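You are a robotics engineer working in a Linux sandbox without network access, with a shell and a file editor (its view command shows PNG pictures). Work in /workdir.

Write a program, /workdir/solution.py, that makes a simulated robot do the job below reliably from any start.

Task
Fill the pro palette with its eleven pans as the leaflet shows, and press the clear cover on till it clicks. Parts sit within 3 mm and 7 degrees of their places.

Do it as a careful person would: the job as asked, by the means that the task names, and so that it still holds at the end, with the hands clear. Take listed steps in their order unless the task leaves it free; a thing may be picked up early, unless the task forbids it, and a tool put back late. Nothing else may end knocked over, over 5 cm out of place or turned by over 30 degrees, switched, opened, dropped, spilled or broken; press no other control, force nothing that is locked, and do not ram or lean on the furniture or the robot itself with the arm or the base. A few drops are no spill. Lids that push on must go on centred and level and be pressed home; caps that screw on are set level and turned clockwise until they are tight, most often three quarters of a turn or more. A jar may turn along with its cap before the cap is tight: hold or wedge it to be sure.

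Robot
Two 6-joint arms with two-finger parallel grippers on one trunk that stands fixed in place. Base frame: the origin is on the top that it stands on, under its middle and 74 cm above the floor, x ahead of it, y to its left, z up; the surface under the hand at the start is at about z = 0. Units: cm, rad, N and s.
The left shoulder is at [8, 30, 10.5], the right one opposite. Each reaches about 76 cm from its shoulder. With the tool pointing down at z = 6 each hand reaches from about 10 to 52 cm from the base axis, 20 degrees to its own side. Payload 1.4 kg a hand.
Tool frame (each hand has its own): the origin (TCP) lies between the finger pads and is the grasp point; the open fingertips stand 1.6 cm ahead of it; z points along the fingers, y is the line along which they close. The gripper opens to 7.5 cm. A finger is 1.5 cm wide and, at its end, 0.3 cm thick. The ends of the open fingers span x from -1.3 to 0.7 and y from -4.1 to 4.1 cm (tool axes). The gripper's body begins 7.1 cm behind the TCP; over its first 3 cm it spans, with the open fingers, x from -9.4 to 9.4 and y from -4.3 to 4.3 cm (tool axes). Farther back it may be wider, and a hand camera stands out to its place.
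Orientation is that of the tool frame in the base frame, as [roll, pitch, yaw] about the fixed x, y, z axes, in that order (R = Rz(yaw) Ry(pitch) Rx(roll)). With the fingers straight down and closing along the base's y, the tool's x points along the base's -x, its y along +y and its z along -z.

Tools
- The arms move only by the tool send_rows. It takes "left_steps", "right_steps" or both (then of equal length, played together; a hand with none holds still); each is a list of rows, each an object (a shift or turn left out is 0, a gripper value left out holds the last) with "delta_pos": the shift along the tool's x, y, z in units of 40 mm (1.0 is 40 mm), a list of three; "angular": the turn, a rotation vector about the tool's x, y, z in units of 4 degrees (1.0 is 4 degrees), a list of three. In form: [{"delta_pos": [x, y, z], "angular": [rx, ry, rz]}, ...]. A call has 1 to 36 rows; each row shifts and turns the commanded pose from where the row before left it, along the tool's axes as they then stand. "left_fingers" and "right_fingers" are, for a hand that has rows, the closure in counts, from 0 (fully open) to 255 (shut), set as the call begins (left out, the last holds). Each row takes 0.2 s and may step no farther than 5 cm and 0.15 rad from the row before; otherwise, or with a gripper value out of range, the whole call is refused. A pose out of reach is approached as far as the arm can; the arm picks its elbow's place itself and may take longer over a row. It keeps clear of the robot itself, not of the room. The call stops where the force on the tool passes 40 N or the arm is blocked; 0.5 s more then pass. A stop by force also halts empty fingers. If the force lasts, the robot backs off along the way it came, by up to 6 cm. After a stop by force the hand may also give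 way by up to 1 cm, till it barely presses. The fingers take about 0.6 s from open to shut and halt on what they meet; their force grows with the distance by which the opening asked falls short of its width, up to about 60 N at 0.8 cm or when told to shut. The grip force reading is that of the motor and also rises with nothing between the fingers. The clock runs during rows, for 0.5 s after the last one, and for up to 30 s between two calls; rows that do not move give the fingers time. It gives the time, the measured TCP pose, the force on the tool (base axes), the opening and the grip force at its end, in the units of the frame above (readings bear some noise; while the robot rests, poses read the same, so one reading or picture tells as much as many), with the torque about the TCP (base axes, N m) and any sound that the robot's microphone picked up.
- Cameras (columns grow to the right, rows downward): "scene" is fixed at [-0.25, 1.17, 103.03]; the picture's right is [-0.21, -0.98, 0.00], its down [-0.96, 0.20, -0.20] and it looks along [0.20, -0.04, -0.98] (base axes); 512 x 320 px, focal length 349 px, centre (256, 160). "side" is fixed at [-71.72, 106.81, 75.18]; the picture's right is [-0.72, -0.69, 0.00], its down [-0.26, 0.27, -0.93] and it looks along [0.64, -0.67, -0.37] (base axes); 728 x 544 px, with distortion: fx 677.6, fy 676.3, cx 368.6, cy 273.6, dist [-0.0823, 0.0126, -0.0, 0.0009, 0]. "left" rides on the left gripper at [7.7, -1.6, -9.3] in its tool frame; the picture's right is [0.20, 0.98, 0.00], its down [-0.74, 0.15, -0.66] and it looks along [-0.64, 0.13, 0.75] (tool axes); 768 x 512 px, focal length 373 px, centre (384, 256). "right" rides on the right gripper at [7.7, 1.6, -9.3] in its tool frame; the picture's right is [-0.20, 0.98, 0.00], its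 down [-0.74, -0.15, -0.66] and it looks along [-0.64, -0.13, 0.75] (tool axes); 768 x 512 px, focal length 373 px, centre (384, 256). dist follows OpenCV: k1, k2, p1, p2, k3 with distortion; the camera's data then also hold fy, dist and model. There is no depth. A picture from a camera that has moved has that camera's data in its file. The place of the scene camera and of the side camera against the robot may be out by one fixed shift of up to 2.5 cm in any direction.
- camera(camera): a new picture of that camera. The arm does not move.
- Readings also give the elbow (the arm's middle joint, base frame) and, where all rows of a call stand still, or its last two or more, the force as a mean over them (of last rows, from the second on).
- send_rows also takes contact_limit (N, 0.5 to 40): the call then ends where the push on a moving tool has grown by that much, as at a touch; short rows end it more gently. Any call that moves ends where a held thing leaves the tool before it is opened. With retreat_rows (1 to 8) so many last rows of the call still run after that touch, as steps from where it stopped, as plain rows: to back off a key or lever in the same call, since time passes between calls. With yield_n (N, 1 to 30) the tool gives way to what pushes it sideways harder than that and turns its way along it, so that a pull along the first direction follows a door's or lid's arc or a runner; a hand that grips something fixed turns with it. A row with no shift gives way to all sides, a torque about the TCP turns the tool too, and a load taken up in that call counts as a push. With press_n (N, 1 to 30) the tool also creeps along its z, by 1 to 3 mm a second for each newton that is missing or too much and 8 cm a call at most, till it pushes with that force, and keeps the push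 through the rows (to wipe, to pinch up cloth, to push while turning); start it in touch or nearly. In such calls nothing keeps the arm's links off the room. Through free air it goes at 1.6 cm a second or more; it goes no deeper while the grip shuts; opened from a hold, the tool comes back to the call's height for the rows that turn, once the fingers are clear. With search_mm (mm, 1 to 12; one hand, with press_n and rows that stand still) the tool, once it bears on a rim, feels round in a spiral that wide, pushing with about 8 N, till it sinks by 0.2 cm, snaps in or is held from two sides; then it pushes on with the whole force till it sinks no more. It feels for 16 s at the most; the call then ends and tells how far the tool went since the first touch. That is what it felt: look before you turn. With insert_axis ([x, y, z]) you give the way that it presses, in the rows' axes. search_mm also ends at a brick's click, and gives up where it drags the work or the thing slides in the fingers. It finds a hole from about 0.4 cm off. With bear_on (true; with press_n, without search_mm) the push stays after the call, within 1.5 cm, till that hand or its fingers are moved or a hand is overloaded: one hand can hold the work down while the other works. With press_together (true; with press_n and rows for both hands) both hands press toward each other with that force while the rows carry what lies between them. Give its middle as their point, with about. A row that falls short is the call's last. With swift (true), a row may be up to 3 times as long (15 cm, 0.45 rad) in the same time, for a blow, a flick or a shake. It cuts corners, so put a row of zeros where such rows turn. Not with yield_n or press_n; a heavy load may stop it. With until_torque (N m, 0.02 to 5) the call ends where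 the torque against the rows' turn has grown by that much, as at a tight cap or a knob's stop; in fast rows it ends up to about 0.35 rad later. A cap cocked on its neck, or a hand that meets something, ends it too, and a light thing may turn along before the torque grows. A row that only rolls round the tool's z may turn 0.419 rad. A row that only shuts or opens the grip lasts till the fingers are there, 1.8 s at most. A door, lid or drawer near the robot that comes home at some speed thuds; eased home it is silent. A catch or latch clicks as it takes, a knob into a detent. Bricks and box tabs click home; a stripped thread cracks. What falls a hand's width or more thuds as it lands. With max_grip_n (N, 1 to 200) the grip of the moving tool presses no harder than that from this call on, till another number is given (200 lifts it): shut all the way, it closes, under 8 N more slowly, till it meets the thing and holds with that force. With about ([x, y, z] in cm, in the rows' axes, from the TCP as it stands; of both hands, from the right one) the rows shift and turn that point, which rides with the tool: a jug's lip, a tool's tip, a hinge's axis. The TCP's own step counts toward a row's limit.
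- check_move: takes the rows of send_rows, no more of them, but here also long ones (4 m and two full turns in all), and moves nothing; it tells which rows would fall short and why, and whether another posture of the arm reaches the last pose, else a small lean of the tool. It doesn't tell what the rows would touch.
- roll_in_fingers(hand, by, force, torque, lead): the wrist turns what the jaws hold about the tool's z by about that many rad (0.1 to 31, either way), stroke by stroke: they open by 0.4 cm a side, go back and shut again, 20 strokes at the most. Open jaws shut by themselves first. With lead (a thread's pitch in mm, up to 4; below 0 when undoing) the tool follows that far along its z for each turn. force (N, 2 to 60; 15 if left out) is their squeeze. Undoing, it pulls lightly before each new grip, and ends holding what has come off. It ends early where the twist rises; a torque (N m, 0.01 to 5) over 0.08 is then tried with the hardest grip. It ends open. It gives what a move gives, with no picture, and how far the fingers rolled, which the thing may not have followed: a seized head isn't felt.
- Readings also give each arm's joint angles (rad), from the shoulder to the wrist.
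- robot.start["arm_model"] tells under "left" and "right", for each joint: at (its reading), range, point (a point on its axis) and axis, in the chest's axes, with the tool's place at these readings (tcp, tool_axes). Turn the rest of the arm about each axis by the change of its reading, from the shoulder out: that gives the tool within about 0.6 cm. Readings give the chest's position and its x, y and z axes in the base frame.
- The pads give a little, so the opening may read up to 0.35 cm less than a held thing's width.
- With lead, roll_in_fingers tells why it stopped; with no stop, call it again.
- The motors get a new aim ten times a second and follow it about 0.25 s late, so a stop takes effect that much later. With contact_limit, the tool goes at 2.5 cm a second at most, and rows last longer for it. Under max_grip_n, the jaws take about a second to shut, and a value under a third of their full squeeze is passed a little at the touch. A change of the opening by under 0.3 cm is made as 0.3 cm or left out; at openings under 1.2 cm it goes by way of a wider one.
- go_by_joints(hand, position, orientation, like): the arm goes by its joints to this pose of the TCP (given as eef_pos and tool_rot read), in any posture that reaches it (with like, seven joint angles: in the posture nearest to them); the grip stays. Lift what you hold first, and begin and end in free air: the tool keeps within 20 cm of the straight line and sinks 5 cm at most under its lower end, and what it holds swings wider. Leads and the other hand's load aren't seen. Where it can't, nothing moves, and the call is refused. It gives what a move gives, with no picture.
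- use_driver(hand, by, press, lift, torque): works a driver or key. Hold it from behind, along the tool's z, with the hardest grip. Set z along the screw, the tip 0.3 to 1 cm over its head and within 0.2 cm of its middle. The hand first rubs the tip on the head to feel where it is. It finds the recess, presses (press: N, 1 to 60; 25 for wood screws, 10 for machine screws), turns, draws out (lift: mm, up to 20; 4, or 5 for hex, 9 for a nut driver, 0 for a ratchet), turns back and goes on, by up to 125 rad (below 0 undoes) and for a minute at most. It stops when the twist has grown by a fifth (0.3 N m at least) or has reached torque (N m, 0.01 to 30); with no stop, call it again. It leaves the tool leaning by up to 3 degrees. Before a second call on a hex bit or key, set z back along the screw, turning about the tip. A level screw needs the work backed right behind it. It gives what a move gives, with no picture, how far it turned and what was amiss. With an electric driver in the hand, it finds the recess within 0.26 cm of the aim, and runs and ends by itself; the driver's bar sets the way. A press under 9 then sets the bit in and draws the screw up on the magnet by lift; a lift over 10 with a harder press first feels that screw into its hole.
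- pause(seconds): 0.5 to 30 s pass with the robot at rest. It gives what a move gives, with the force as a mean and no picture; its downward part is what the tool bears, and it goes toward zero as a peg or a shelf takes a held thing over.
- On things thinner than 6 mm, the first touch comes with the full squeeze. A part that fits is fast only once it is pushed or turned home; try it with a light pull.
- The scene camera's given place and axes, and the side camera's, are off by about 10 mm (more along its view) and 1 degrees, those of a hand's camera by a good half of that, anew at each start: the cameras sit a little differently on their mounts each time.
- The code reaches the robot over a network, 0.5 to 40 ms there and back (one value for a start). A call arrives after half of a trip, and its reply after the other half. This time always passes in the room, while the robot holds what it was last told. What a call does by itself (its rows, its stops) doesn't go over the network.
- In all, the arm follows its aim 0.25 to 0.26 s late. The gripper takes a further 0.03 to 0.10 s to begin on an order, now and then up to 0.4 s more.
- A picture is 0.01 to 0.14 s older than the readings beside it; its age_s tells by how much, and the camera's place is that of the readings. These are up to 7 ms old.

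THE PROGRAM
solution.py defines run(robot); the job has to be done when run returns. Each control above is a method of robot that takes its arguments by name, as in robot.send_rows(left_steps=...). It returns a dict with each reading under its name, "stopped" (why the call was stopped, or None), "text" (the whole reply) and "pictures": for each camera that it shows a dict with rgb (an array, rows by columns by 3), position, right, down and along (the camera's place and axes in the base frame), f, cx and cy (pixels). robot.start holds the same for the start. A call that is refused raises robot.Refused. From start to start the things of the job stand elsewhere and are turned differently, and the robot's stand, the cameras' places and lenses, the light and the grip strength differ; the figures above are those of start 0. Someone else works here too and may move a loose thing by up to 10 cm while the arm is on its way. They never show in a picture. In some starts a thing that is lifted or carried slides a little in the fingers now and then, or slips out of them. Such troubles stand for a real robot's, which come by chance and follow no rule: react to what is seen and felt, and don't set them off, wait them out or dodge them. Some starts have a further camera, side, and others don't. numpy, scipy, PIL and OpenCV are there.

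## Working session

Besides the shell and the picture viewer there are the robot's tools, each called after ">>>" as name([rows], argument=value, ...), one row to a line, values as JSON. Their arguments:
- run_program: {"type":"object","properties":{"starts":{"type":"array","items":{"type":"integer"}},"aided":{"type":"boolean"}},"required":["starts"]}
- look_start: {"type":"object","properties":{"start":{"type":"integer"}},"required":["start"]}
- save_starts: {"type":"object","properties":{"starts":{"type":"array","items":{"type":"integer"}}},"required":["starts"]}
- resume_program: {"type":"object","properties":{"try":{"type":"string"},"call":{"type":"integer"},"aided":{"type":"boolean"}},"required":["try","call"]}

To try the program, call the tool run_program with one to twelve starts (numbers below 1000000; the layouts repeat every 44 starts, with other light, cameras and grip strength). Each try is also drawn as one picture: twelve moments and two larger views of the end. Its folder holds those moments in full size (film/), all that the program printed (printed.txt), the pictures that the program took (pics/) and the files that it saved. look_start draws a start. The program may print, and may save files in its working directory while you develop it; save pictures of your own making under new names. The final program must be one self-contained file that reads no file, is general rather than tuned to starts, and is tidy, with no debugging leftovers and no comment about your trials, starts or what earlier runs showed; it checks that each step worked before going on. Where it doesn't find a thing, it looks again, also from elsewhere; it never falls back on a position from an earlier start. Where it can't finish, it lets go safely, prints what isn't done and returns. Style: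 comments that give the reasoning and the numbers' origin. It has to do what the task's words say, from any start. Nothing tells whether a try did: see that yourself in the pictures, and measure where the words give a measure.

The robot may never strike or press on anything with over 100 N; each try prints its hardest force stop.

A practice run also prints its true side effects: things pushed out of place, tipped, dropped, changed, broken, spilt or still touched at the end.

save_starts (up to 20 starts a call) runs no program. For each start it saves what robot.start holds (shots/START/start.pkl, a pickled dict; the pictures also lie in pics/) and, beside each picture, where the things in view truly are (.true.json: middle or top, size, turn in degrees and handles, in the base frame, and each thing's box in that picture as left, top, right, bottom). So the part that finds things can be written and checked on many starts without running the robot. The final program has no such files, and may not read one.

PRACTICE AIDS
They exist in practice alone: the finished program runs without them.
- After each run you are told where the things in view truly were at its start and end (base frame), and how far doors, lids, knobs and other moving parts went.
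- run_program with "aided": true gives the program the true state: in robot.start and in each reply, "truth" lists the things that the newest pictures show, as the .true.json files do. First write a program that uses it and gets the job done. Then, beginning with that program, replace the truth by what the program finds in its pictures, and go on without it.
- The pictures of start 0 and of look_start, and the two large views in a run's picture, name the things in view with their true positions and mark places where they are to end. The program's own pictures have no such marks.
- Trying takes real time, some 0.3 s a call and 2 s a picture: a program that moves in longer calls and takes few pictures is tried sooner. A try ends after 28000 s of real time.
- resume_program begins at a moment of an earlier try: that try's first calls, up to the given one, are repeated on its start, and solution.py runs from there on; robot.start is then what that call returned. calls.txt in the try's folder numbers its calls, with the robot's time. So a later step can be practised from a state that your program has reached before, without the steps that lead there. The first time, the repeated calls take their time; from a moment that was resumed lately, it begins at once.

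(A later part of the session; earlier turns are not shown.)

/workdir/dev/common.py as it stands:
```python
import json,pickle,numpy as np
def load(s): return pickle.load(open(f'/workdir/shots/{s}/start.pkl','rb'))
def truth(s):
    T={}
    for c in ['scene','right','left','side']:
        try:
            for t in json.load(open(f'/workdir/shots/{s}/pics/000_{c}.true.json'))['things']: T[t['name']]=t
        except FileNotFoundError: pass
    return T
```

View /workdir/dev/a.png

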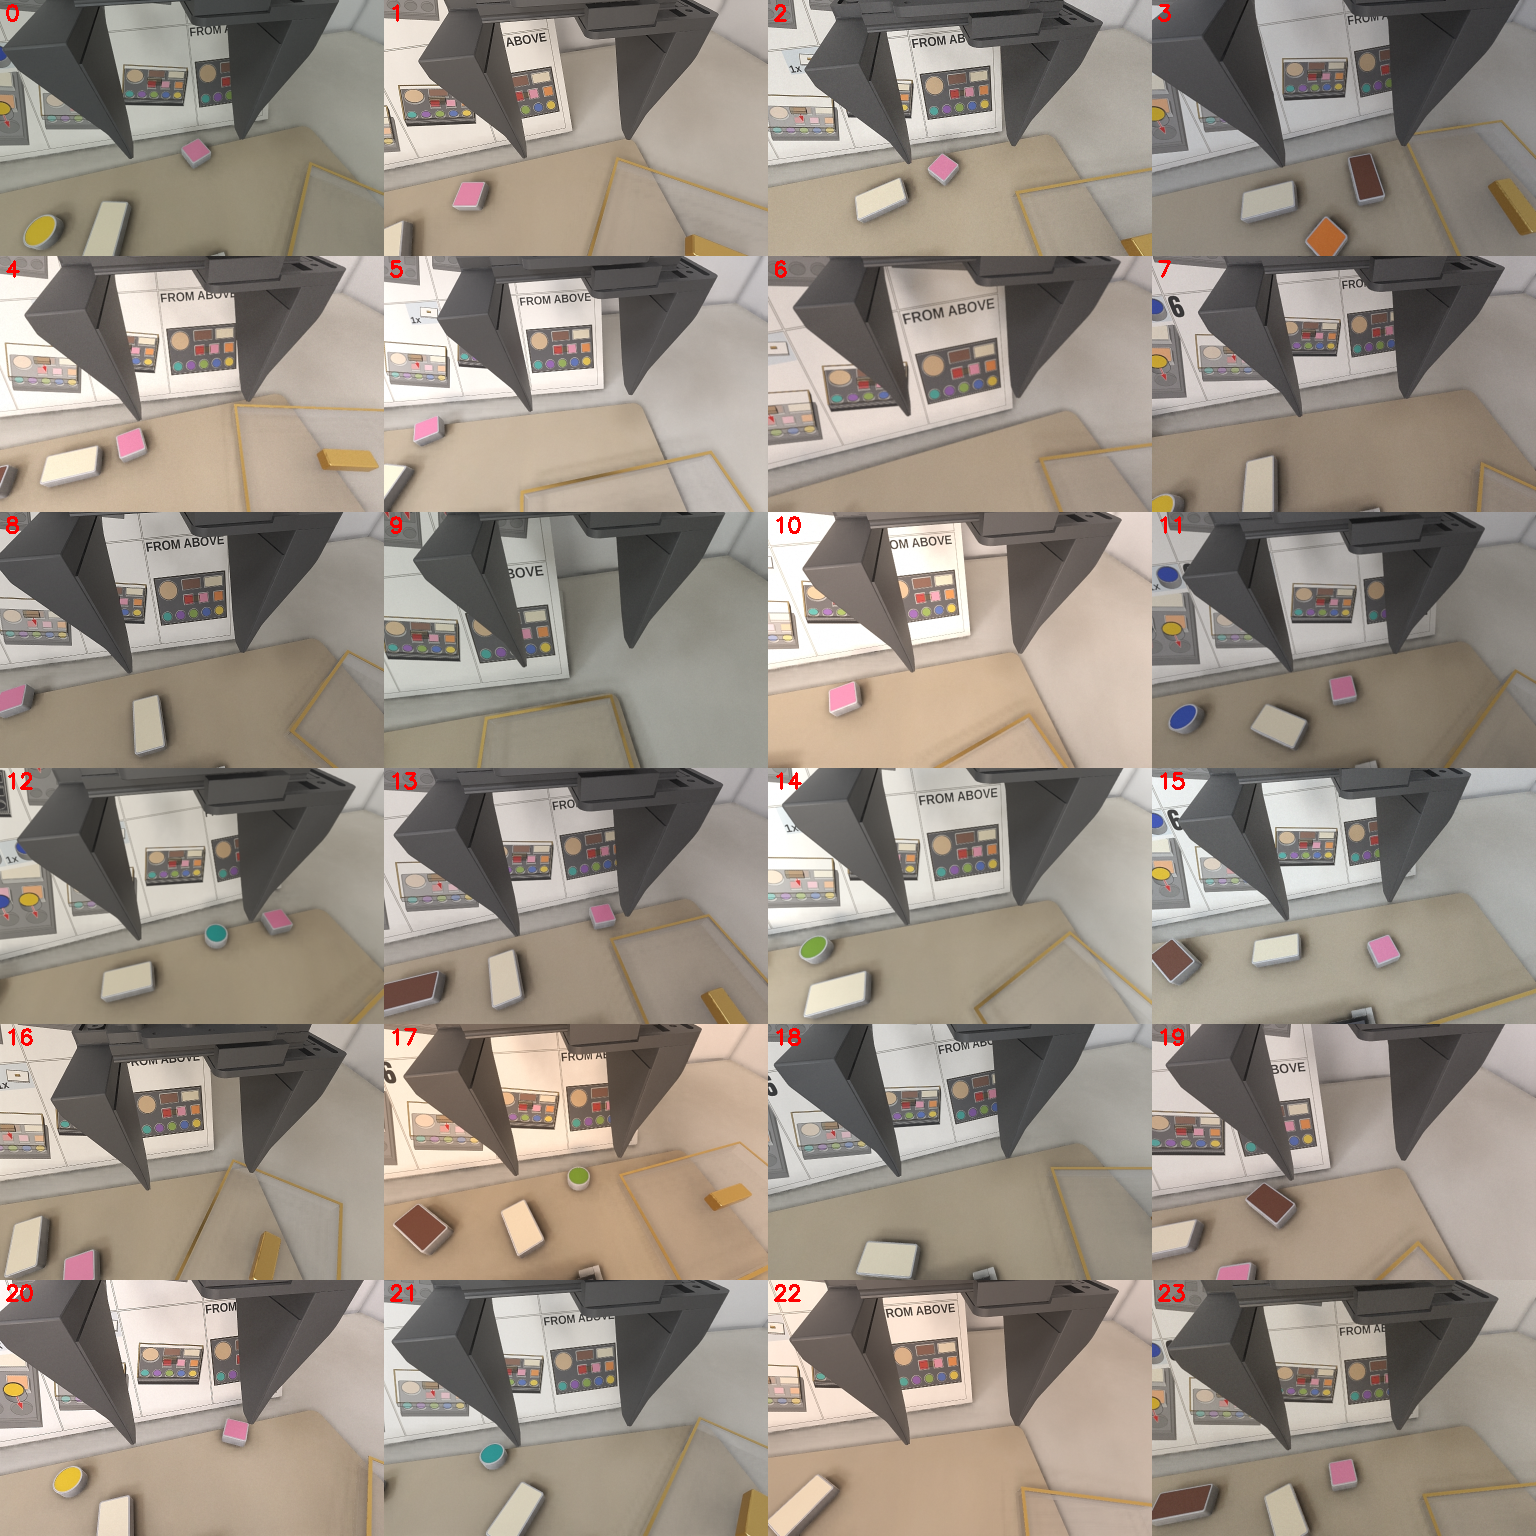

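View /workdir/dev/b.png

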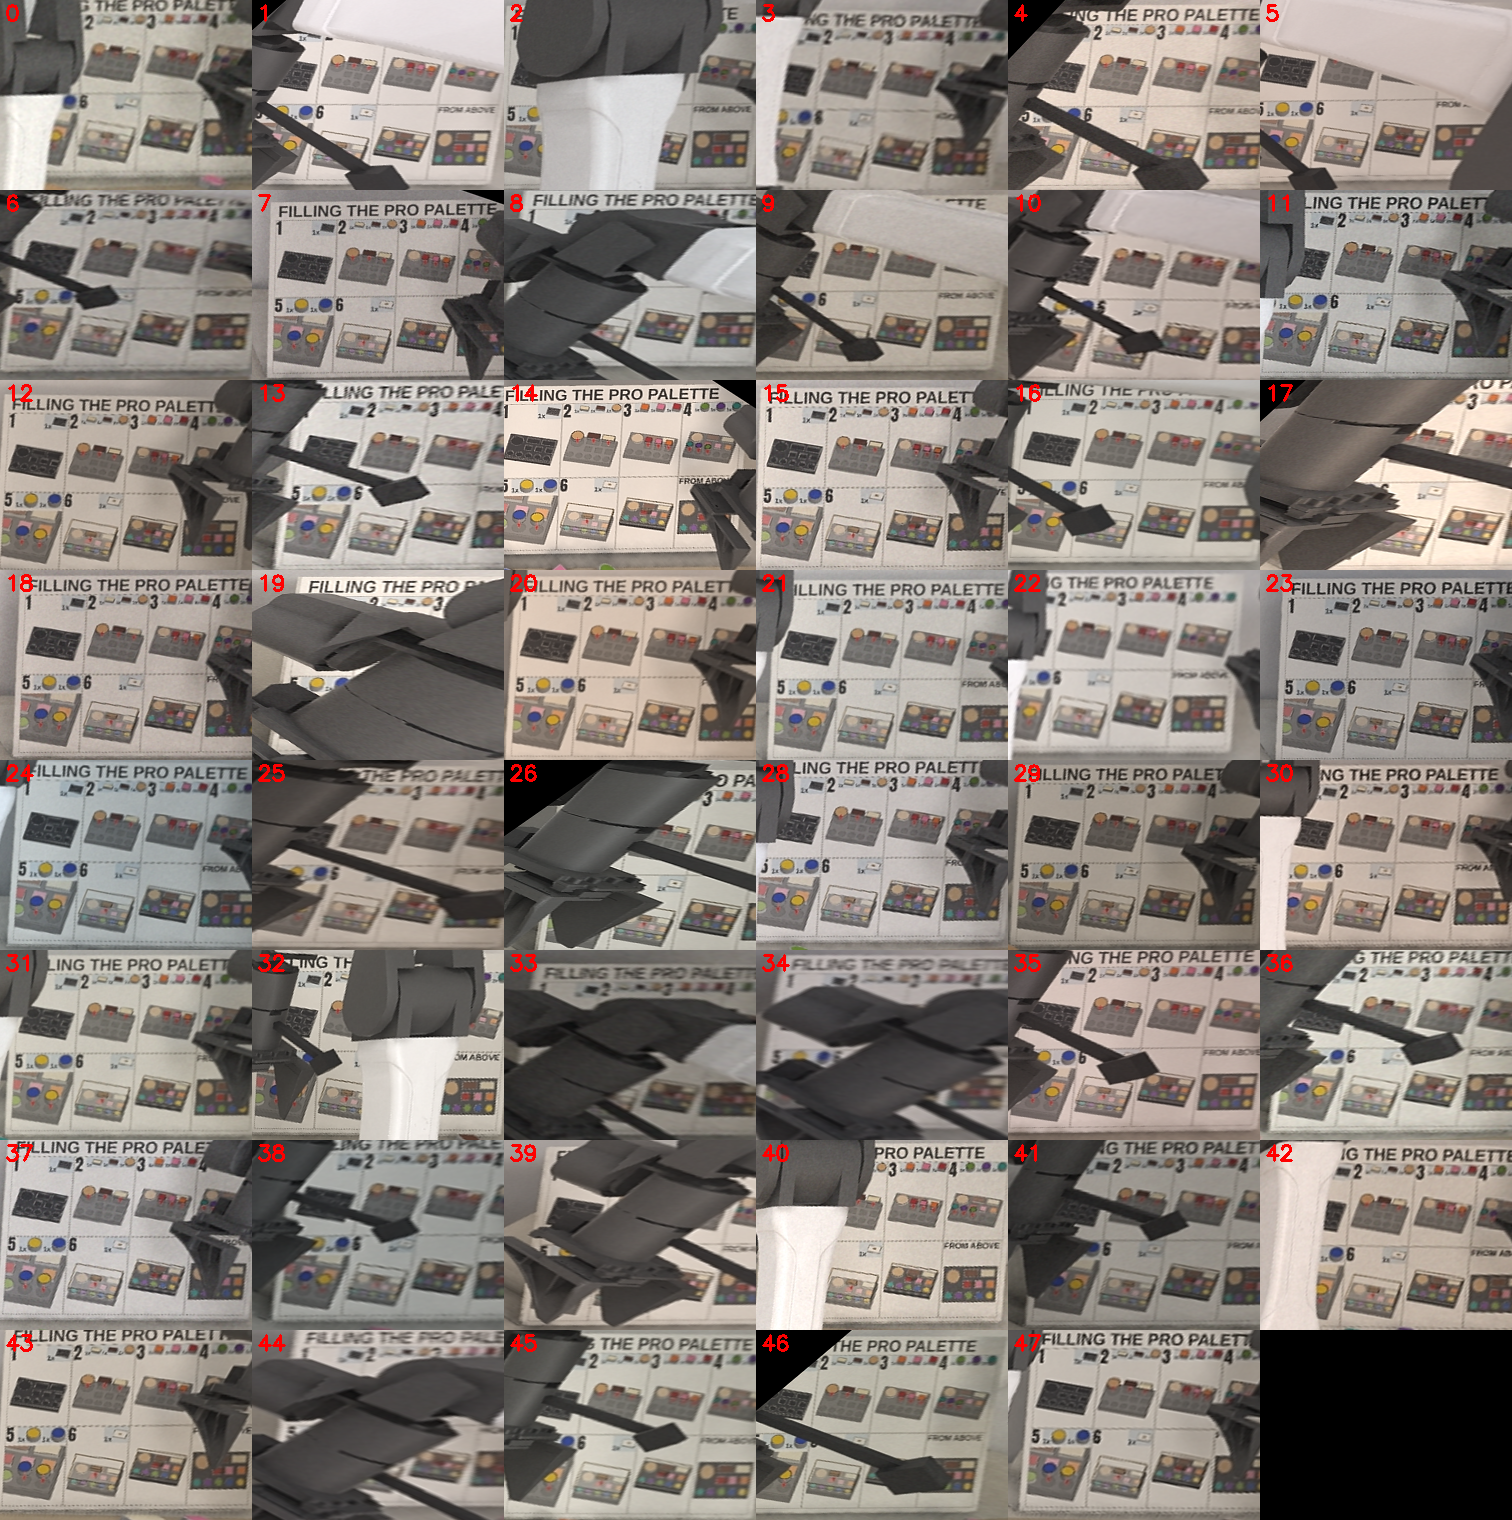

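```bash
cd /workdir/dev; cat > kin.py <<'E'
import numpy as np
from scipy.spatial.transform import Rotation as Rot
from common import load
class Arm:
    def __init__(s,m,chest):
        idx=[0,1,3,4,5,6]
        s.at=np.array(m['at'])[idx];s.rng=np.array(m['range'])[idx]
        s.pt=np.array(m['point'])[idx]+chest;s.ax=np.array(m['axis'])[idx];s.ax/=np.linalg.norm(s.ax,axis=1)[:,None]
        s.tcp=np.array(m['tcp'])+chest
        s.R=Rot.from_matrix(np.array(m['tool_axes']).T).as_matrix()
    def chain(s,q):
        R=np.eye(3);t=np.zeros(3);pts=[];axs=[]
        for i in range(6):
            pts.append(R@s.pt[i]+t);axs.append(R@s.ax[i])
            Ri=Rot.from_rotvec(s.ax[i]*(q[i]-s.at[i])).as_matrix()
            t=t+R@(s.pt[i]-Ri@s.pt[i]);R=R@Ri
        return R@s.tcp+t,R@s.R,np.array(pts),np.array(axs)
    def fk(s,q): return s.chain(q)[:2]
    def ik(s,p,R,q):
        q=np.array(q,float)
        for it in range(60):
            p0,R0,pts,axs=s.chain(q)
            e=np.r_[p-p0,20*Rot.from_matrix(R@R0.T).as_rotvec()]
            if np.abs(e).max()<1e-4: return q
            J=np.vstack([np.cross(axs,p0-pts).T,20*axs.T])
            d=np.linalg.solve(J.T@J+0.05*np.eye(6),J.T@e)
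            q=q+d*min(1,0.4/np.abs(d).max())
        return None
E
python3 - <<'E'
from kin import *
import pickle
np.set_printoptions(precision=3,suppress=True,linewidth=150)
d=load(0)
A=Arm(d['arm_model']['right'],np.array(d['chest position']))
L=pickle.load(open('../runs/005_start0/log.pkl','rb'))
for h,c,r,q in L:
    j=np.array(r['right_joint angles'])[[0,1,3,4,5,6]]
    p,R=A.fk(j);Rm=Rot.from_euler('xyz',r['right_tool_rot']).as_matrix()
    qc=A.ik(c[0],c[1],j)
    pc=q['pictures']['right']
    print(p-r['right_eef_pos'],np.degrees(Rot.from_matrix(R@Rm.T).as_rotvec()),'lag',None if qc is None else qc-j, Rm.T@(pc['position']-r['right_eef_pos']))
for h in ('left','right'):
    A=Arm(d['arm_model'][h],np.array(d['chest position']))
    p,R,pts,axs=A.chain(np.array([0,0,np.pi/2,0,np.pi/2,0]));print(p,R,pts,axs,sep='\n')
print([load(s)['chest position'] for s in range(10)])
print(load(27)['text'])
E
```

```text
[-0.035 -0.019 -0.009] [-0.019  0.038  0.026] lag [ 0.     0.007 -0.028 -0.005  0.024  0.02 ] [ 7.716  1.584 -9.318]
[-0.018  0.029 -0.044] [-0.05   0.123 -0.034] lag [-0.006 -0.017  0.007 -0.015 -0.02  -0.029] [ 7.69   1.579 -9.328]
[ 0.017  0.006 -0.039] [-0.037 -0.066  0.018] lag [ 0.001 -0.01  -0.001 -0.006 -0.02  -0.025] [ 7.725  1.569 -9.295]
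[-0.017 -0.027  0.02 ] [-0.02  -0.044  0.007] lag [ 0.001  0.015 -0.024 -0.013  0.025  0.021] [ 7.717  1.577 -9.304]
[-0.008 -0.067  0.012] [-0.032 -0.106 -0.007] lag [-0.003 -0.014  0.007 -0.014 -0.025 -0.024] [ 7.748  1.524 -9.323]
[-0.034 -0.049  0.011] [-0.011 -0.032 -0.008] lag [-0.002 -0.006  0.    -0.009 -0.028 -0.026] [ 7.736  1.529 -9.308]
[-0.009  0.001 -0.04 ] [-0.053 -0.018  0.045] lag [-0.003  0.014 -0.025  0.026  0.018  0.022] [ 7.749  1.573 -9.303]
[0.023 0.025 0.021] [-0.058 -0.054  0.001] lag [-0.004 -0.01   0.01  -0.018 -0.025 -0.025] [ 7.709  1.577 -9.322]
[-0.012 -0.014 -0.028] [ 0.    -0.019  0.041] lag [-0.     0.001 -0.004 -0.008 -0.024 -0.025] [ 7.728  1.512 -9.301]
[-0.025  0.016 -0.03 ] [-0.031  0.084  0.02 ] lag [-0.001  0.025 -0.034  0.037 -0.01   0.024] [ 7.776  1.594 -9.378]
[-0.001 -0.003  0.017] [ 0.102  0.005 -0.053] lag [-0.006  0.016  0.004  0.017 -0.013 -0.009] [ 7.73  1.55 -9.32]
[-0.002  0.025 -0.023] [-0.087 -0.052  0.023] lag [-0.001 -0.007  0.007 -0.033  0.016  0.009] [ 7.689  1.606 -9.289]
[-0.001 -0.021  0.008] [-0.098 -0.045 -0.032] lag [-0.002  0.016 -0.028  0.025 -0.014 -0.03 ] [ 7.742  1.558 -9.371]
[-0.03  -0.002 -0.049] [-0.067  0.064 -0.029] lag [-0.009 -0.003  0.003  0.014 -0.01   0.022] [ 7.72   1.653 -9.293]
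[ 0.006  0.033 -0.018] [-0.023 -0.046 -0.02 ] lag [-0.007 -0.006  0.006 -0.011  0.004 -0.029] [ 7.74   1.572 -9.286]
[-0.021  0.008 -0.02 ] [0.038 0.078 0.059] lag [-0.003 -0.012  0.012  0.004  0.034  0.021] [ 7.713  1.567 -9.297]
[-0.004 -0.003 -0.027] [-0.033 -0.028 -0.011] lag [-1.168  0.697 -0.495  0.035 -0.682 -1.023] [ 7.763  1.559 -9.329]
[-0.019  0.021  0.018] [-0.003 -0.028  0.003] lag [-0.715  0.672 -0.697  0.245 -0.045 -0.689] [ 7.725  1.592 -9.33 ]
[0.042 0.021 0.028] [ 0.091 -0.172  0.051] lag [-0.859  0.464 -0.501  0.22  -0.08  -0.885] [ 7.741  1.547 -9.318]
[-0.024 -0.001 -0.031] [-0.032  0.059 -0.057] lag [-1.329 -0.164  0.11  -0.14  -0.542 -0.501] [ 7.75   1.57  -9.319]
[56.511 30.006 38.481]
[[ 0. -0.  1.]
 [-0.  1.  0.]
 [-1. -0.  0.]]
[[ 5.99  30.     6.39 ]
 [ 7.99  29.997 10.48 ]
 [ 7.988 29.995 36.877]
 [32.487 29.995 42.879]
 [39.881 29.999 46.836]
 [43.417 29.999 42.888]]
[[ 0.  0. -1.]
 [-0.  1.  0.]
 [-0.  1. -0.]
 [-0.  1. -0.]
 [ 0. -0.  1.]
 [-1. -0. -0.]]
[ 56.519 -29.998  38.48 ]
[[ 0. -0.  1.]
 [ 0.  1.  0.]
 [-1.  0.  0.]]
[[  5.99  -30.      6.39 ]
 [  7.99  -29.996  10.48 ]
 [  7.984 -30.002  36.881]
 [ 32.491 -29.998  42.885]
 [ 39.892 -29.999  46.829]
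 [ 43.424 -30.001  42.881]]
[[ 0.  0.  1.]
 [-0.  1.  0.]
 [-0.  1. -0.]
 [-0.  1.  0.]
 [ 0. -0. -1.]
 [ 1.  0.  0.]]
[[-0.01, -0.0, 10.48], [-0.0, 0.01, 10.49], [0.01, 0.0, 10.5], [0.02, 0.01, 10.49], [-0.01, -0.0, 10.49], [-0.0, 0.0, 10.5], [-0.0, -0.02, 10.49], [0.01, -0.01, 10.5], [0.01, 0.0, 10.49], [-0.01, 0.01, 10.5]]
clock: 0.0
left_eef_pos: [18.57, 62.86, 10.96]
left_tool_rot: [-3.138, -0.012, -3.124]
left_ft_force: [0.4, 0.3, -0.4]
left_torque: [0.01, 0.0, 0.0]
left_finger_gap: 7.5
left_grip_force: 0.1
left_joint angles: [-1.091, 0.391, 0.0, 1.419, 1.34, 1.58, -1.073]
left_elbow: [11.59, 40.71, 34.9]
right_eef_pos: [39.84, -29.56, 12.2]
right_tool_rot: [3.135, -0.02, 3.136]
right_ft_force: [0.6, 0.0, -1.2]
right_torque: [-0.03, -0.01, -0.02]
right_finger_gap: 7.5
right_grip_force: 0.1
right_joint angles: [0.007, 0.454, 0.0, 1.283, 1.426, 1.562, 0.012]
right_elbow: [19.6, -29.89, 34.18]
chest position: [0.0, -0.01, 10.49]
chest axes: [[1.0, 0.0, 0.0], [0.0, 1.0, 0.0], [0.0, 0.0, 1.0]]
```

```bash
cd /workdir/dev; cat > lib0.py <<'E'
import numpy as np, pickle
from scipy.spatial.transform import Rotation as Rot
np.set_printoptions(precision=3,suppress=True,linewidth=170)
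SIDE={'left':1.0,'right':-1.0}
QLO=np.array([-2.583,-1.536,0.035,-1.536,0.035,-2.059]);QHI=np.array([3.019,2.059,3.054,1.536,3.107,2.059])
R0=np.array([[0,0,1.],[0,1,0],[-1,0,0]])
def rx(a): c,s=np.cos(a),np.sin(a);return np.array([[1,0,0],[0,c,-s],[0,s,c]])
def ry(a): c,s=np.cos(a),np.sin(a);return np.array([[c,0,s],[0,1,0],[-s,0,c]])
def rz(a): c,s=np.cos(a),np.sin(a);return np.array([[c,-s,0],[s,c,0],[0,0,1]])
def frame(R=np.eye(3),p=(0,0,0)):
    T=np.eye(4);T[:3,:3]=R;T[:3,3]=p;return T
def inv(T): return frame(T[:3,:3].T,-T[:3,:3].T@T[:3,3])
def chain(h,q):
    s=SIDE[h]
    b=np.array([6,30*s,10.49]);R1=rz(-s*q[0]);p2=b+R1@[2,0,0]
    R2=R1@ry(q[1]);p3=p2+R2@[0,0,26.4]
    R3=R2@ry(q[2]-np.pi/2);p4=p3+R3@[24.5,0,6.0]
    R4=R3@ry(q[3]);p5=p4+R4@[7.4,0,0]
    R5=R4@rz(s*(q[4]-np.pi/2));R6=R5@rx(-s*q[5])
    T=frame(R6@R0,p5+R6@[16.63,0,-4.4])
    return T,np.array([b,p2,p3,p4,p5,p5]),np.array([[0,0,-s],R1[:,1],R1[:,1],R1[:,1],s*R4[:,2],-s*R5[:,0]])
def fk(h,q): return chain(h,q)[0]
def ik(h,T):
    s=SIDE[h];R=T[:3,:3];W=T[:3,3]-16.63*R[:,2]-4.4*R[:,0]-[6,30*s,10.49]
    a=np.arctan2(W[1],W[0]);M=rz(-a)@R@R0.T
    b=np.arcsin(np.clip(M[1,0],-1,1));phi=np.arctan2(-M[2,0],M[0,0]);c=np.arctan2(-M[1,2],M[1,1])
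    r=np.hypot(W[0],W[1])-2-7.4*np.cos(phi);z=W[2]+7.4*np.sin(phi)
    L1,L2=26.4,np.hypot(24.5,6);k=(r*r+z*z-L1*L1-L2*L2)/(2*L1*L2)
    if abs(k)>1: return None
    e=np.arccos(k);q2=np.arctan2(r,z)-np.arctan2(L2*np.sin(e),L1+L2*np.cos(e));q3=e+np.arctan2(6,24.5)
    return np.array([-s*a,q2,q3,phi-q2-q3+np.pi/2,np.pi/2+s*b,-s*c])
def ok(q,m=0.04): return q is not None and (q>QLO+m).all() and (q<QHI-m).all()
def down(yaw=0,pitch=0): return rz(np.radians(yaw))@ry(-np.radians(pitch))@np.diag([-1.,1,-1])
def pose(r,h): return frame(Rot.from_euler('xyz',r[h+'_tool_rot']).as_matrix(),r[h+'_eef_pos'])
def jr(r,h): return np.array(r[h+'_joint angles'])[[0,1,3,4,5,6]]
def row(A,B):
    D=inv(A)@B
    return {'delta_pos':[float(v) for v in D[:3,3]/4],'angular':[float(v) for v in np.degrees(Rot.from_matrix(D[:3,:3]).as_rotvec())/4]}
class Bot:
    def __init__(s,robot):
        s.robot=robot;s.r=robot.start;s.cmd={h:pose(s.r,h) for h in SIDE};s.log=[]
    def send(s,h,Ts,**k):
        for i in range(0,len(Ts),36):
            part=Ts[i:i+36];rows=[row(A,B) for A,B in zip([s.cmd[h]]+part[:-1],part)]
            s.r=s.robot.send_rows(**{h+'_steps':rows},**k);s.cmd[h]=part[-1]
            if 'out of reach' in s.r['text'] or s.r['stopped']: print('!!',[l for l in s.r['text'].split('\n') if 'reach' in l or 'stop' in l],s.r['stopped'])
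        return s.r
    def goq(s,h,q,step=3.5,ang=0.13,**k):
        q0=ik(h,s.cmd[h]);n=1
        while True:
            Ts=[fk(h,q0+(q-q0)*t) for t in np.arange(n+1)/n]
            D=[inv(A)@B for A,B in zip(Ts,Ts[1:])]
            if all(np.linalg.norm(d[:3,3])<step and Rot.from_matrix(d[:3,:3]).magnitude()<ang for d in D): break
            n+=1
        return s.send(h,Ts[1:],**k)
    def go(s,h,p,R,**k):
        q=ik(h,frame(R,p))
        if not ok(q): print('unreachable',h,p,q);return None
        return s.goq(h,q,**k)
    def pic(s,c,tag=''):
        q=s.robot.camera(camera=c)
        s.log.append(dict(cam=c,tag=tag,pic=q['pictures'][c],r={k:v for k,v in s.r.items() if k!='pictures'},cmd=dict(s.cmd)))
        return q['pictures'][c]
    def save(s): pickle.dump(s.log,open('log.pkl','wb'))
E
python3 - <<'E'
from lib0 import *
L=pickle.load(open('../runs/005_start0/log.pkl','rb'))
for h,c,r,q in L[:6]:
    print((fk(h,jr(r,h))-pose(r,h))[:3,3], ik(h,pose(r,h))-jr(r,h))
from common import *
d=load(27);print((fk('left',jr(d,'left'))-pose(d,'left')), ik('left',pose(d,'left'))-jr(d,'left'))
E
cat > e1.py <<'E'
def run(robot):
    b=Bot(robot)
    for h in ('right','left'):
        for f in (0,60,120,180,255):
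            b.send(h,[b.cmd[h]]*4,**{h+'_fingers':f}); b.pic(h,'gap'); print(h,f,b.r[h+'_finger_gap'])
    # finger seen from the other hand
    b.go('right',[33,-8,16],down(0,25)); b.pic('right','x')
    b.send('right',[b.cmd['right']]*4,right_fingers=0)
    for p,R in (([33,14,20],down(-90,35)),([33,6,16],down(-90,35)),([29,4,15],down(-90,35))):
        if b.go('left',p,R): b.pic('left','finger')
    b.go('left',[33,20,20],down(-60,35))
    b.go('left',[36,30,15],down(0,15))
    b.send('right',[b.cmd['right']]*4,right_fingers=255)
    # palette views
    rng=np.random.default_rng(1);n=0
    while n<22:
        yaw=rng.uniform(-60,110);pitch=rng.uniform(-15,20);z=rng.uniform(7,19)
        R=down(yaw,pitch);look=R@np.array([-0.38,-0.09,0.92]);cam=R@np.array([7.7,1.6,-9.3])
        tgt=np.array([26.6,-20.5,2.8]);d=(z+cam[2]-2.8)/-look[2]
        p=tgt-look*d-cam
        q=ik('right',frame(R,p))
        if not ok(q,0.06) or np.hypot(p[0]+cam[0]-6,p[1]+cam[1]+30)<15 or np.hypot(p[0],p[1])<20: continue
        n+=1;b.goq('right',q);b.pic('right','pal')
    b.save()
E
cat lib0.py e1.py > ../solution.py
```

```text
[-0.022 -0.019 -0.008] [ 0.     0.    -0.001 -0.001  0.     0.001]
[-0.004  0.029 -0.041] [-0.001 -0.002  0.002 -0.002 -0.001 -0.001]
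[ 0.031  0.005 -0.035] [-0.     0.    -0.002  0.003 -0.001 -0.   ]
[-0.004 -0.029  0.024] [ 0.     0.001 -0.     0.    -0.     0.001]
[ 0.005 -0.068  0.019] [ 0.001  0.002 -0.002  0.002  0.     0.002]
[-0.02  -0.05   0.018] [ 0.002  0.001 -0.    -0.     0.001  0.001]
[[ 0.    -0.    -0.     0.013]
 [-0.    -0.     0.001  0.028]
 [ 0.     0.001 -0.    -0.013]
 [ 0.     0.     0.     0.   ]] [-0.    -0.001  0.001  0.001 -0.    -0.   ]
```

>>> run_program(starts=[0], aided=true)

```text
start 0: the program ran to its end; ended at 93 s after 76 calls; force stops 0; side effects: none; picture: runs/006_start0/film.png
truly, at the start (base frame, cm): face powder pan middle [42.9, -3.7, 1.5], turned 77.0 degrees; contour pan middle [30.9, -3.7, 1.5], turned 144.0 degrees; highlighter pan middle [38.2, -20.9, 1.5], turned -17.0 degrees; red lip pan middle [15.5, 11.1, 0.7], turned -119.0 degrees; pink lip pan middle [44.6, -31.3, 1.5], turned -70.0 degrees; orange lip pan middle [23.5, -0.8, 1.5], turned -67.0 degrees; teal shadow pan middle [36.6, 16.5, 0.7], turned 113.0 degrees; purple shadow pan middle [55.7, 4.2, 0.7], turned -41.0 degrees; green shadow pan middle [21.3, 5.7, 1.5], turned 70.0 degrees; blue shadow pan middle [27.4, 13.9, 0.7], turned 90.0 degrees; yellow shadow pan middle [39.7, -14.9, 1.5], turned 11.0 degrees; palette cover middle [27.7, -45.2, 2.5], turned -136.0 degrees; beige work board middle [31.6, -20.5, 0.7], turned -90.0 degrees; pro palette middle [26.6, -20.5, 1.8], turned -90.0 degrees; palette leaflet middle [59.2, -23.4, 13.3], turned -93.0 degrees; guide ring middle [34.6, 22.8, -32.2], turned -90.0 degrees
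truly, at the end (base frame, cm): face powder pan middle [42.9, -3.7, 1.5], turned 77.0 degrees; contour pan middle [30.9, -3.7, 1.5], turned 144.0 degrees; highlighter pan middle [38.2, -20.9, 1.5], turned -17.0 degrees; red lip pan middle [15.5, 11.1, 0.7], turned -119.0 degrees; pink lip pan middle [44.6, -31.3, 1.5], turned -70.0 degrees; orange lip pan middle [23.5, -0.8, 1.5], turned -67.0 degrees; teal shadow pan middle [36.6, 16.5, 0.7], turned 113.0 degrees; purple shadow pan middle [55.7, 4.2, 0.7], turned -41.0 degrees; green shadow pan middle [21.3, 5.7, 1.5], turned 70.0 degrees; blue shadow pan middle [27.4, 13.9, 0.7], turned 90.0 degrees; yellow shadow pan middle [39.7, -14.9, 1.5], turned 11.0 degrees; palette cover middle [27.7, -45.2, 2.5], turned -136.0 degrees; pro palette middle [26.6, -20.5, 1.8], turned -90.0 degrees; beige work board middle [31.6, -20.5, 0.7], turned -90.0 degrees; palette leaflet middle [59.2, -23.4, 13.3], turned -93.0 degrees
right 0 7.5
right 60 5.7
right 120 4.0
right 180 2.21
right 255 0.0
left 0 7.5
left 60 5.7
left 120 4.0
left 180 2.21
left 255 0.0
```

```bash
cd /workdir/dev; cat >> common.py <<'E'
import cv2
def mont(ims,n,path,scale=1,lab=True):
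    ims=[np.ascontiguousarray(i) for i in ims]
    if scale!=1: ims=[cv2.resize(i,None,fx=scale,fy=scale,interpolation=cv2.INTER_AREA if scale<1 else cv2.INTER_CUBIC) for i in ims]
    H=max(i.shape[0] for i in ims);W=max(i.shape[1] for i in ims)
    ims=[np.pad(i,((0,H-i.shape[0]),(0,W-i.shape[1]),(0,0))) for i in ims]
    if lab:
        for k,i in enumerate(ims): cv2.putText(i,str(k if lab is True else lab[k]),(5,20),0,0.6,(255,0,0),2)
    ims+=[ims[0]*0]*(-len(ims)%n)
    cv2.imwrite(path,np.vstack([np.hstack(ims[i:i+n]) for i in range(0,len(ims),n)])[:,:,::-1])
def runlog(n):
    import glob
    return pickle.load(open(glob.glob(f'/workdir/runs/{n:03d}_*/log.pkl')[0],'rb'))
E
python3 - <<'E'
from common import *
L=runlog(6)
mont([l['pic']['rgb'] for l in L if l['tag']=='finger']+[L[2]['pic']['rgb']],2,'a.png')
mont([l['pic']['rgb'] for l in L if l['tag']=='pal'],4,'b.png',0.5)
E
```

```text
(no output)
```

View /workdir/dev/a.png

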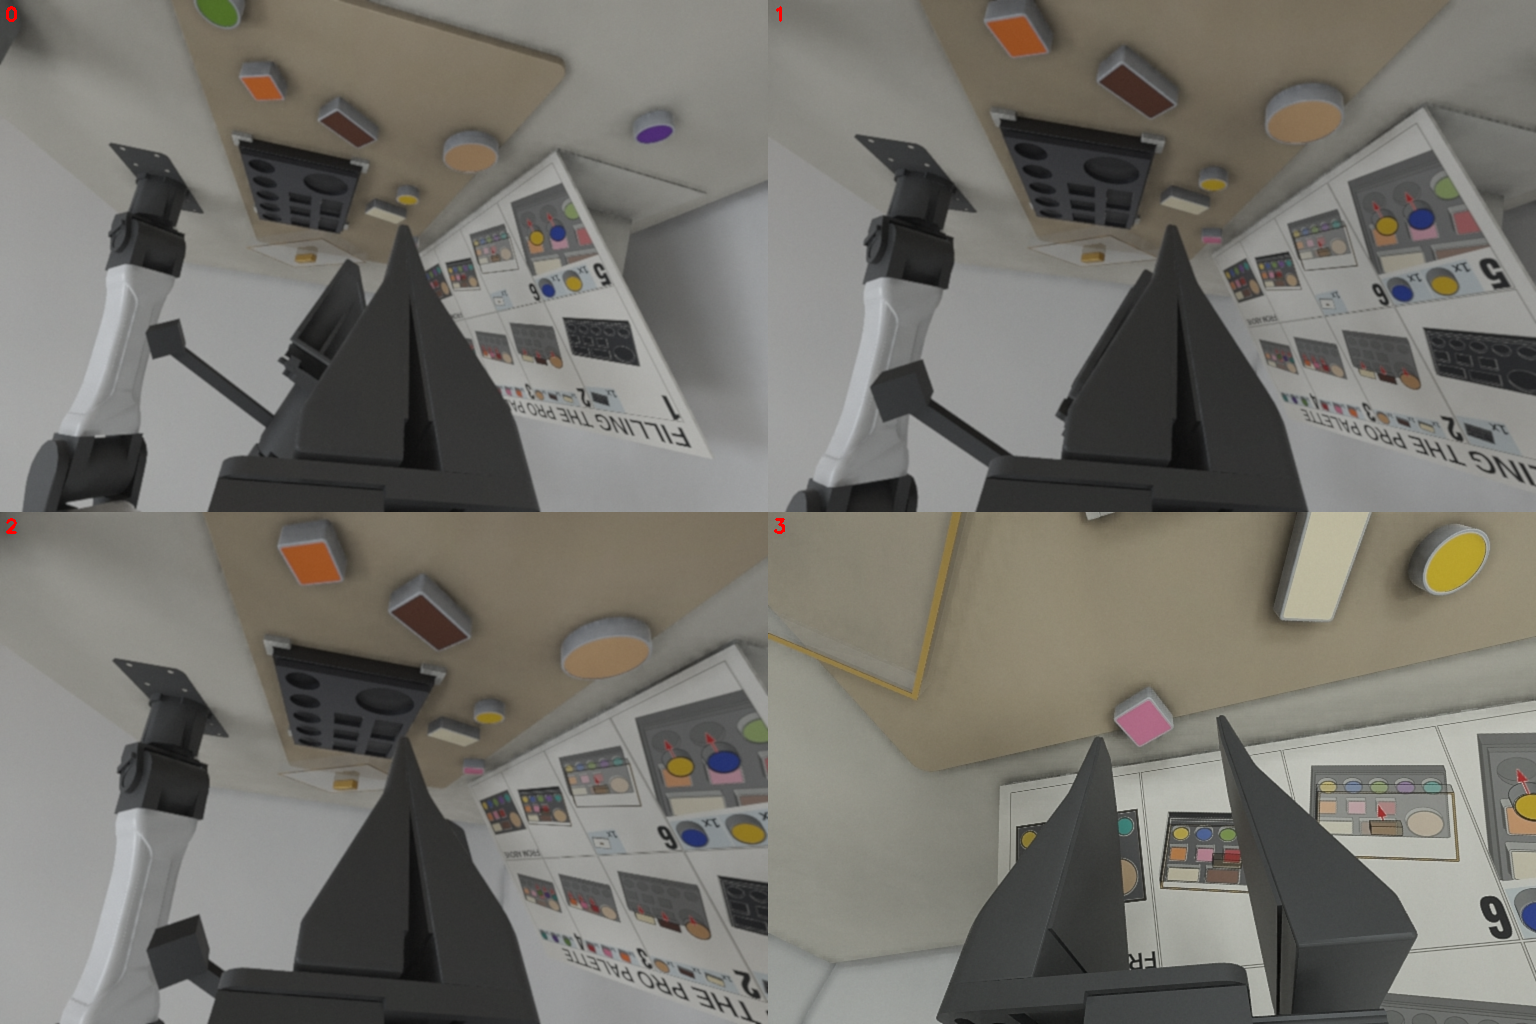

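View /workdir/dev/b.png

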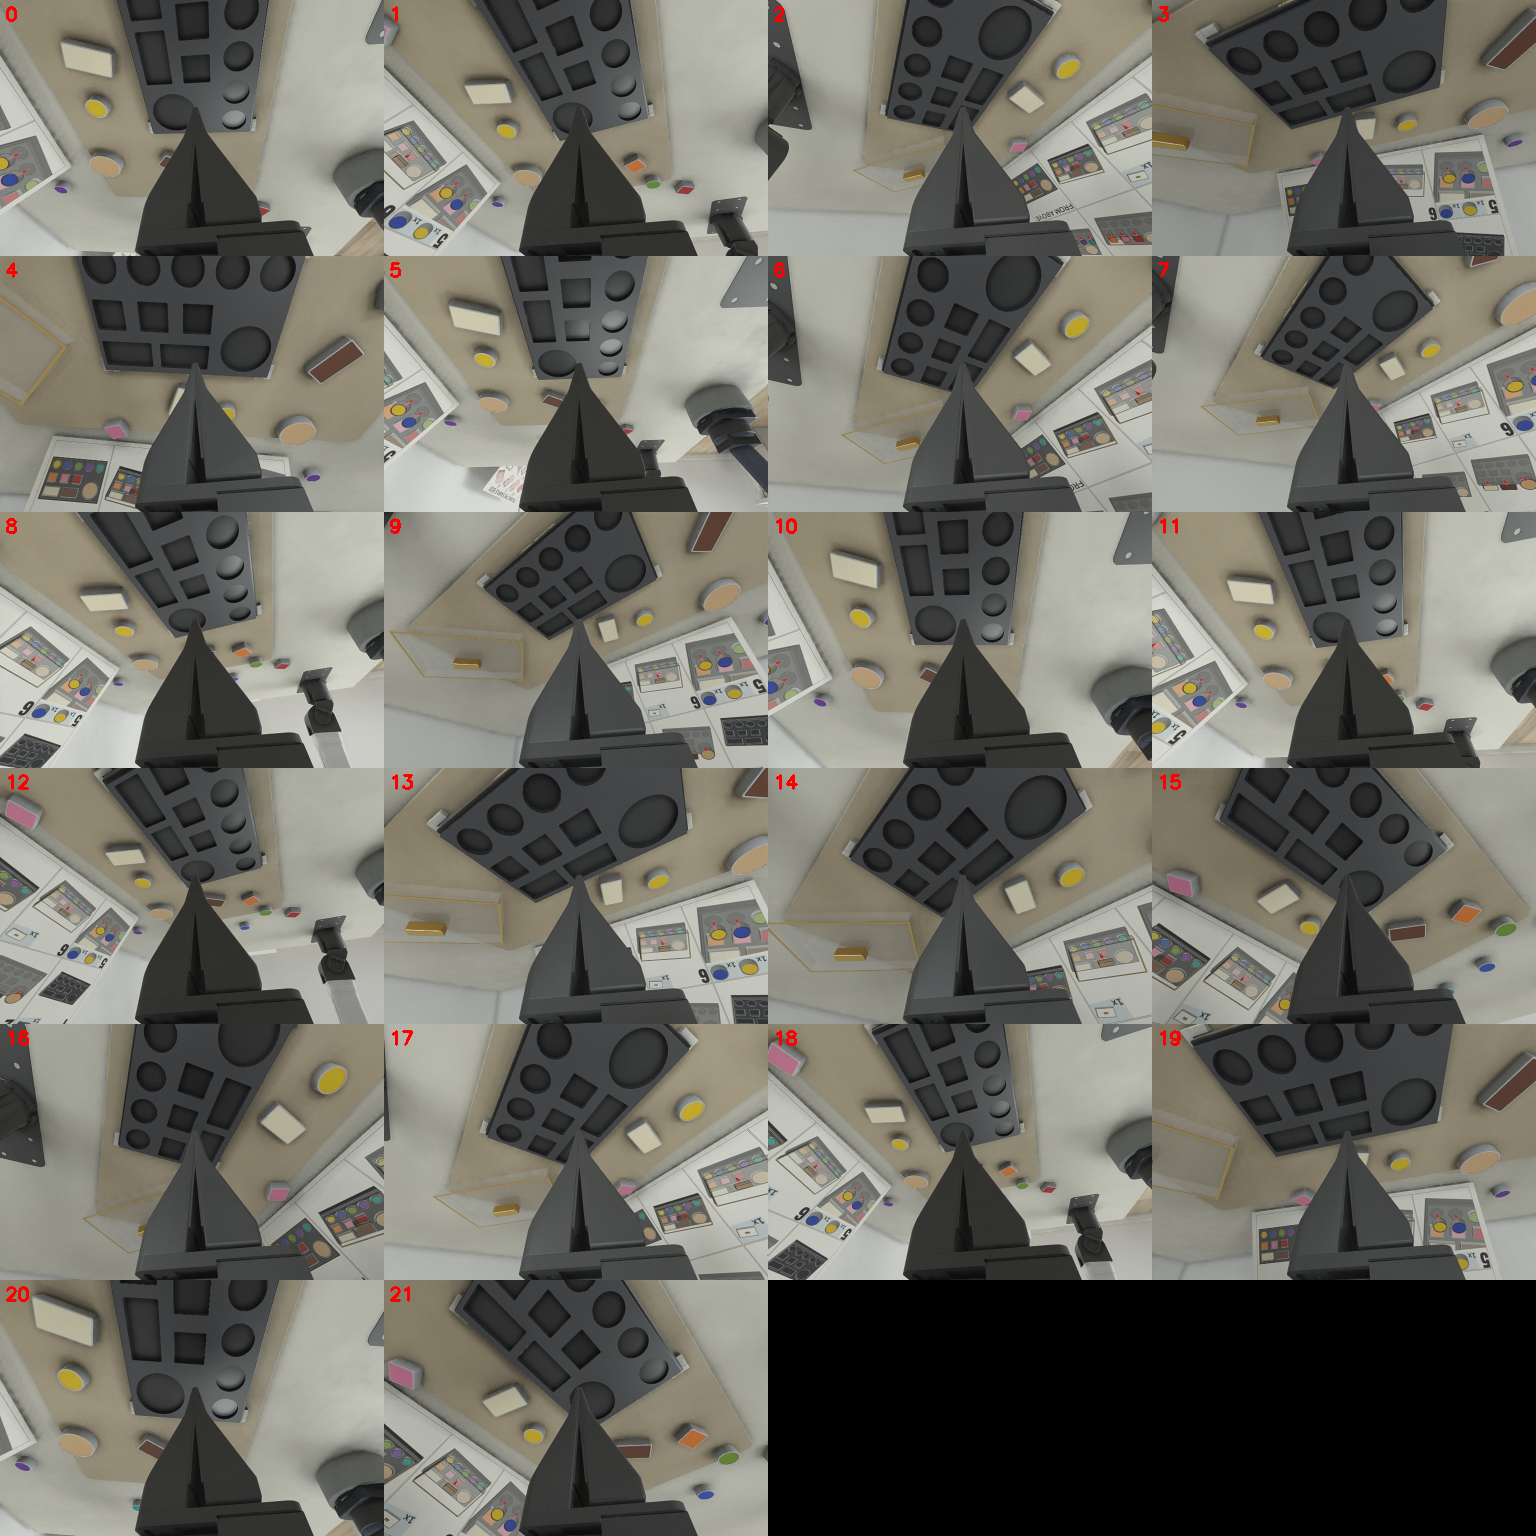

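```bash
cd /workdir/dev; python3 - <<'E'
from common import *
L=[l for l in runlog(6) if l['tag']=='pal']
im=L[14]['pic']['rgb'].astype(float)
g=(np.clip(im/120,0,1)**0.9*255).astype('u1')
cv2.imwrite('a.png',cv2.resize(g[0:330,120:700],None,fx=2.5,fy=2.5,interpolation=cv2.INTER_CUBIC)[:,:,::-1])
im=L[9]['pic']['rgb'].astype(float)
g=(np.clip(im/120,0,1)**0.9*255).astype('u1')
cv2.imwrite('b.png',cv2.resize(g[0:300,160:600],None,fx=3,fy=3,interpolation=cv2.INTER_CUBIC)[:,:,::-1])
E
```

```text
(no output)
```

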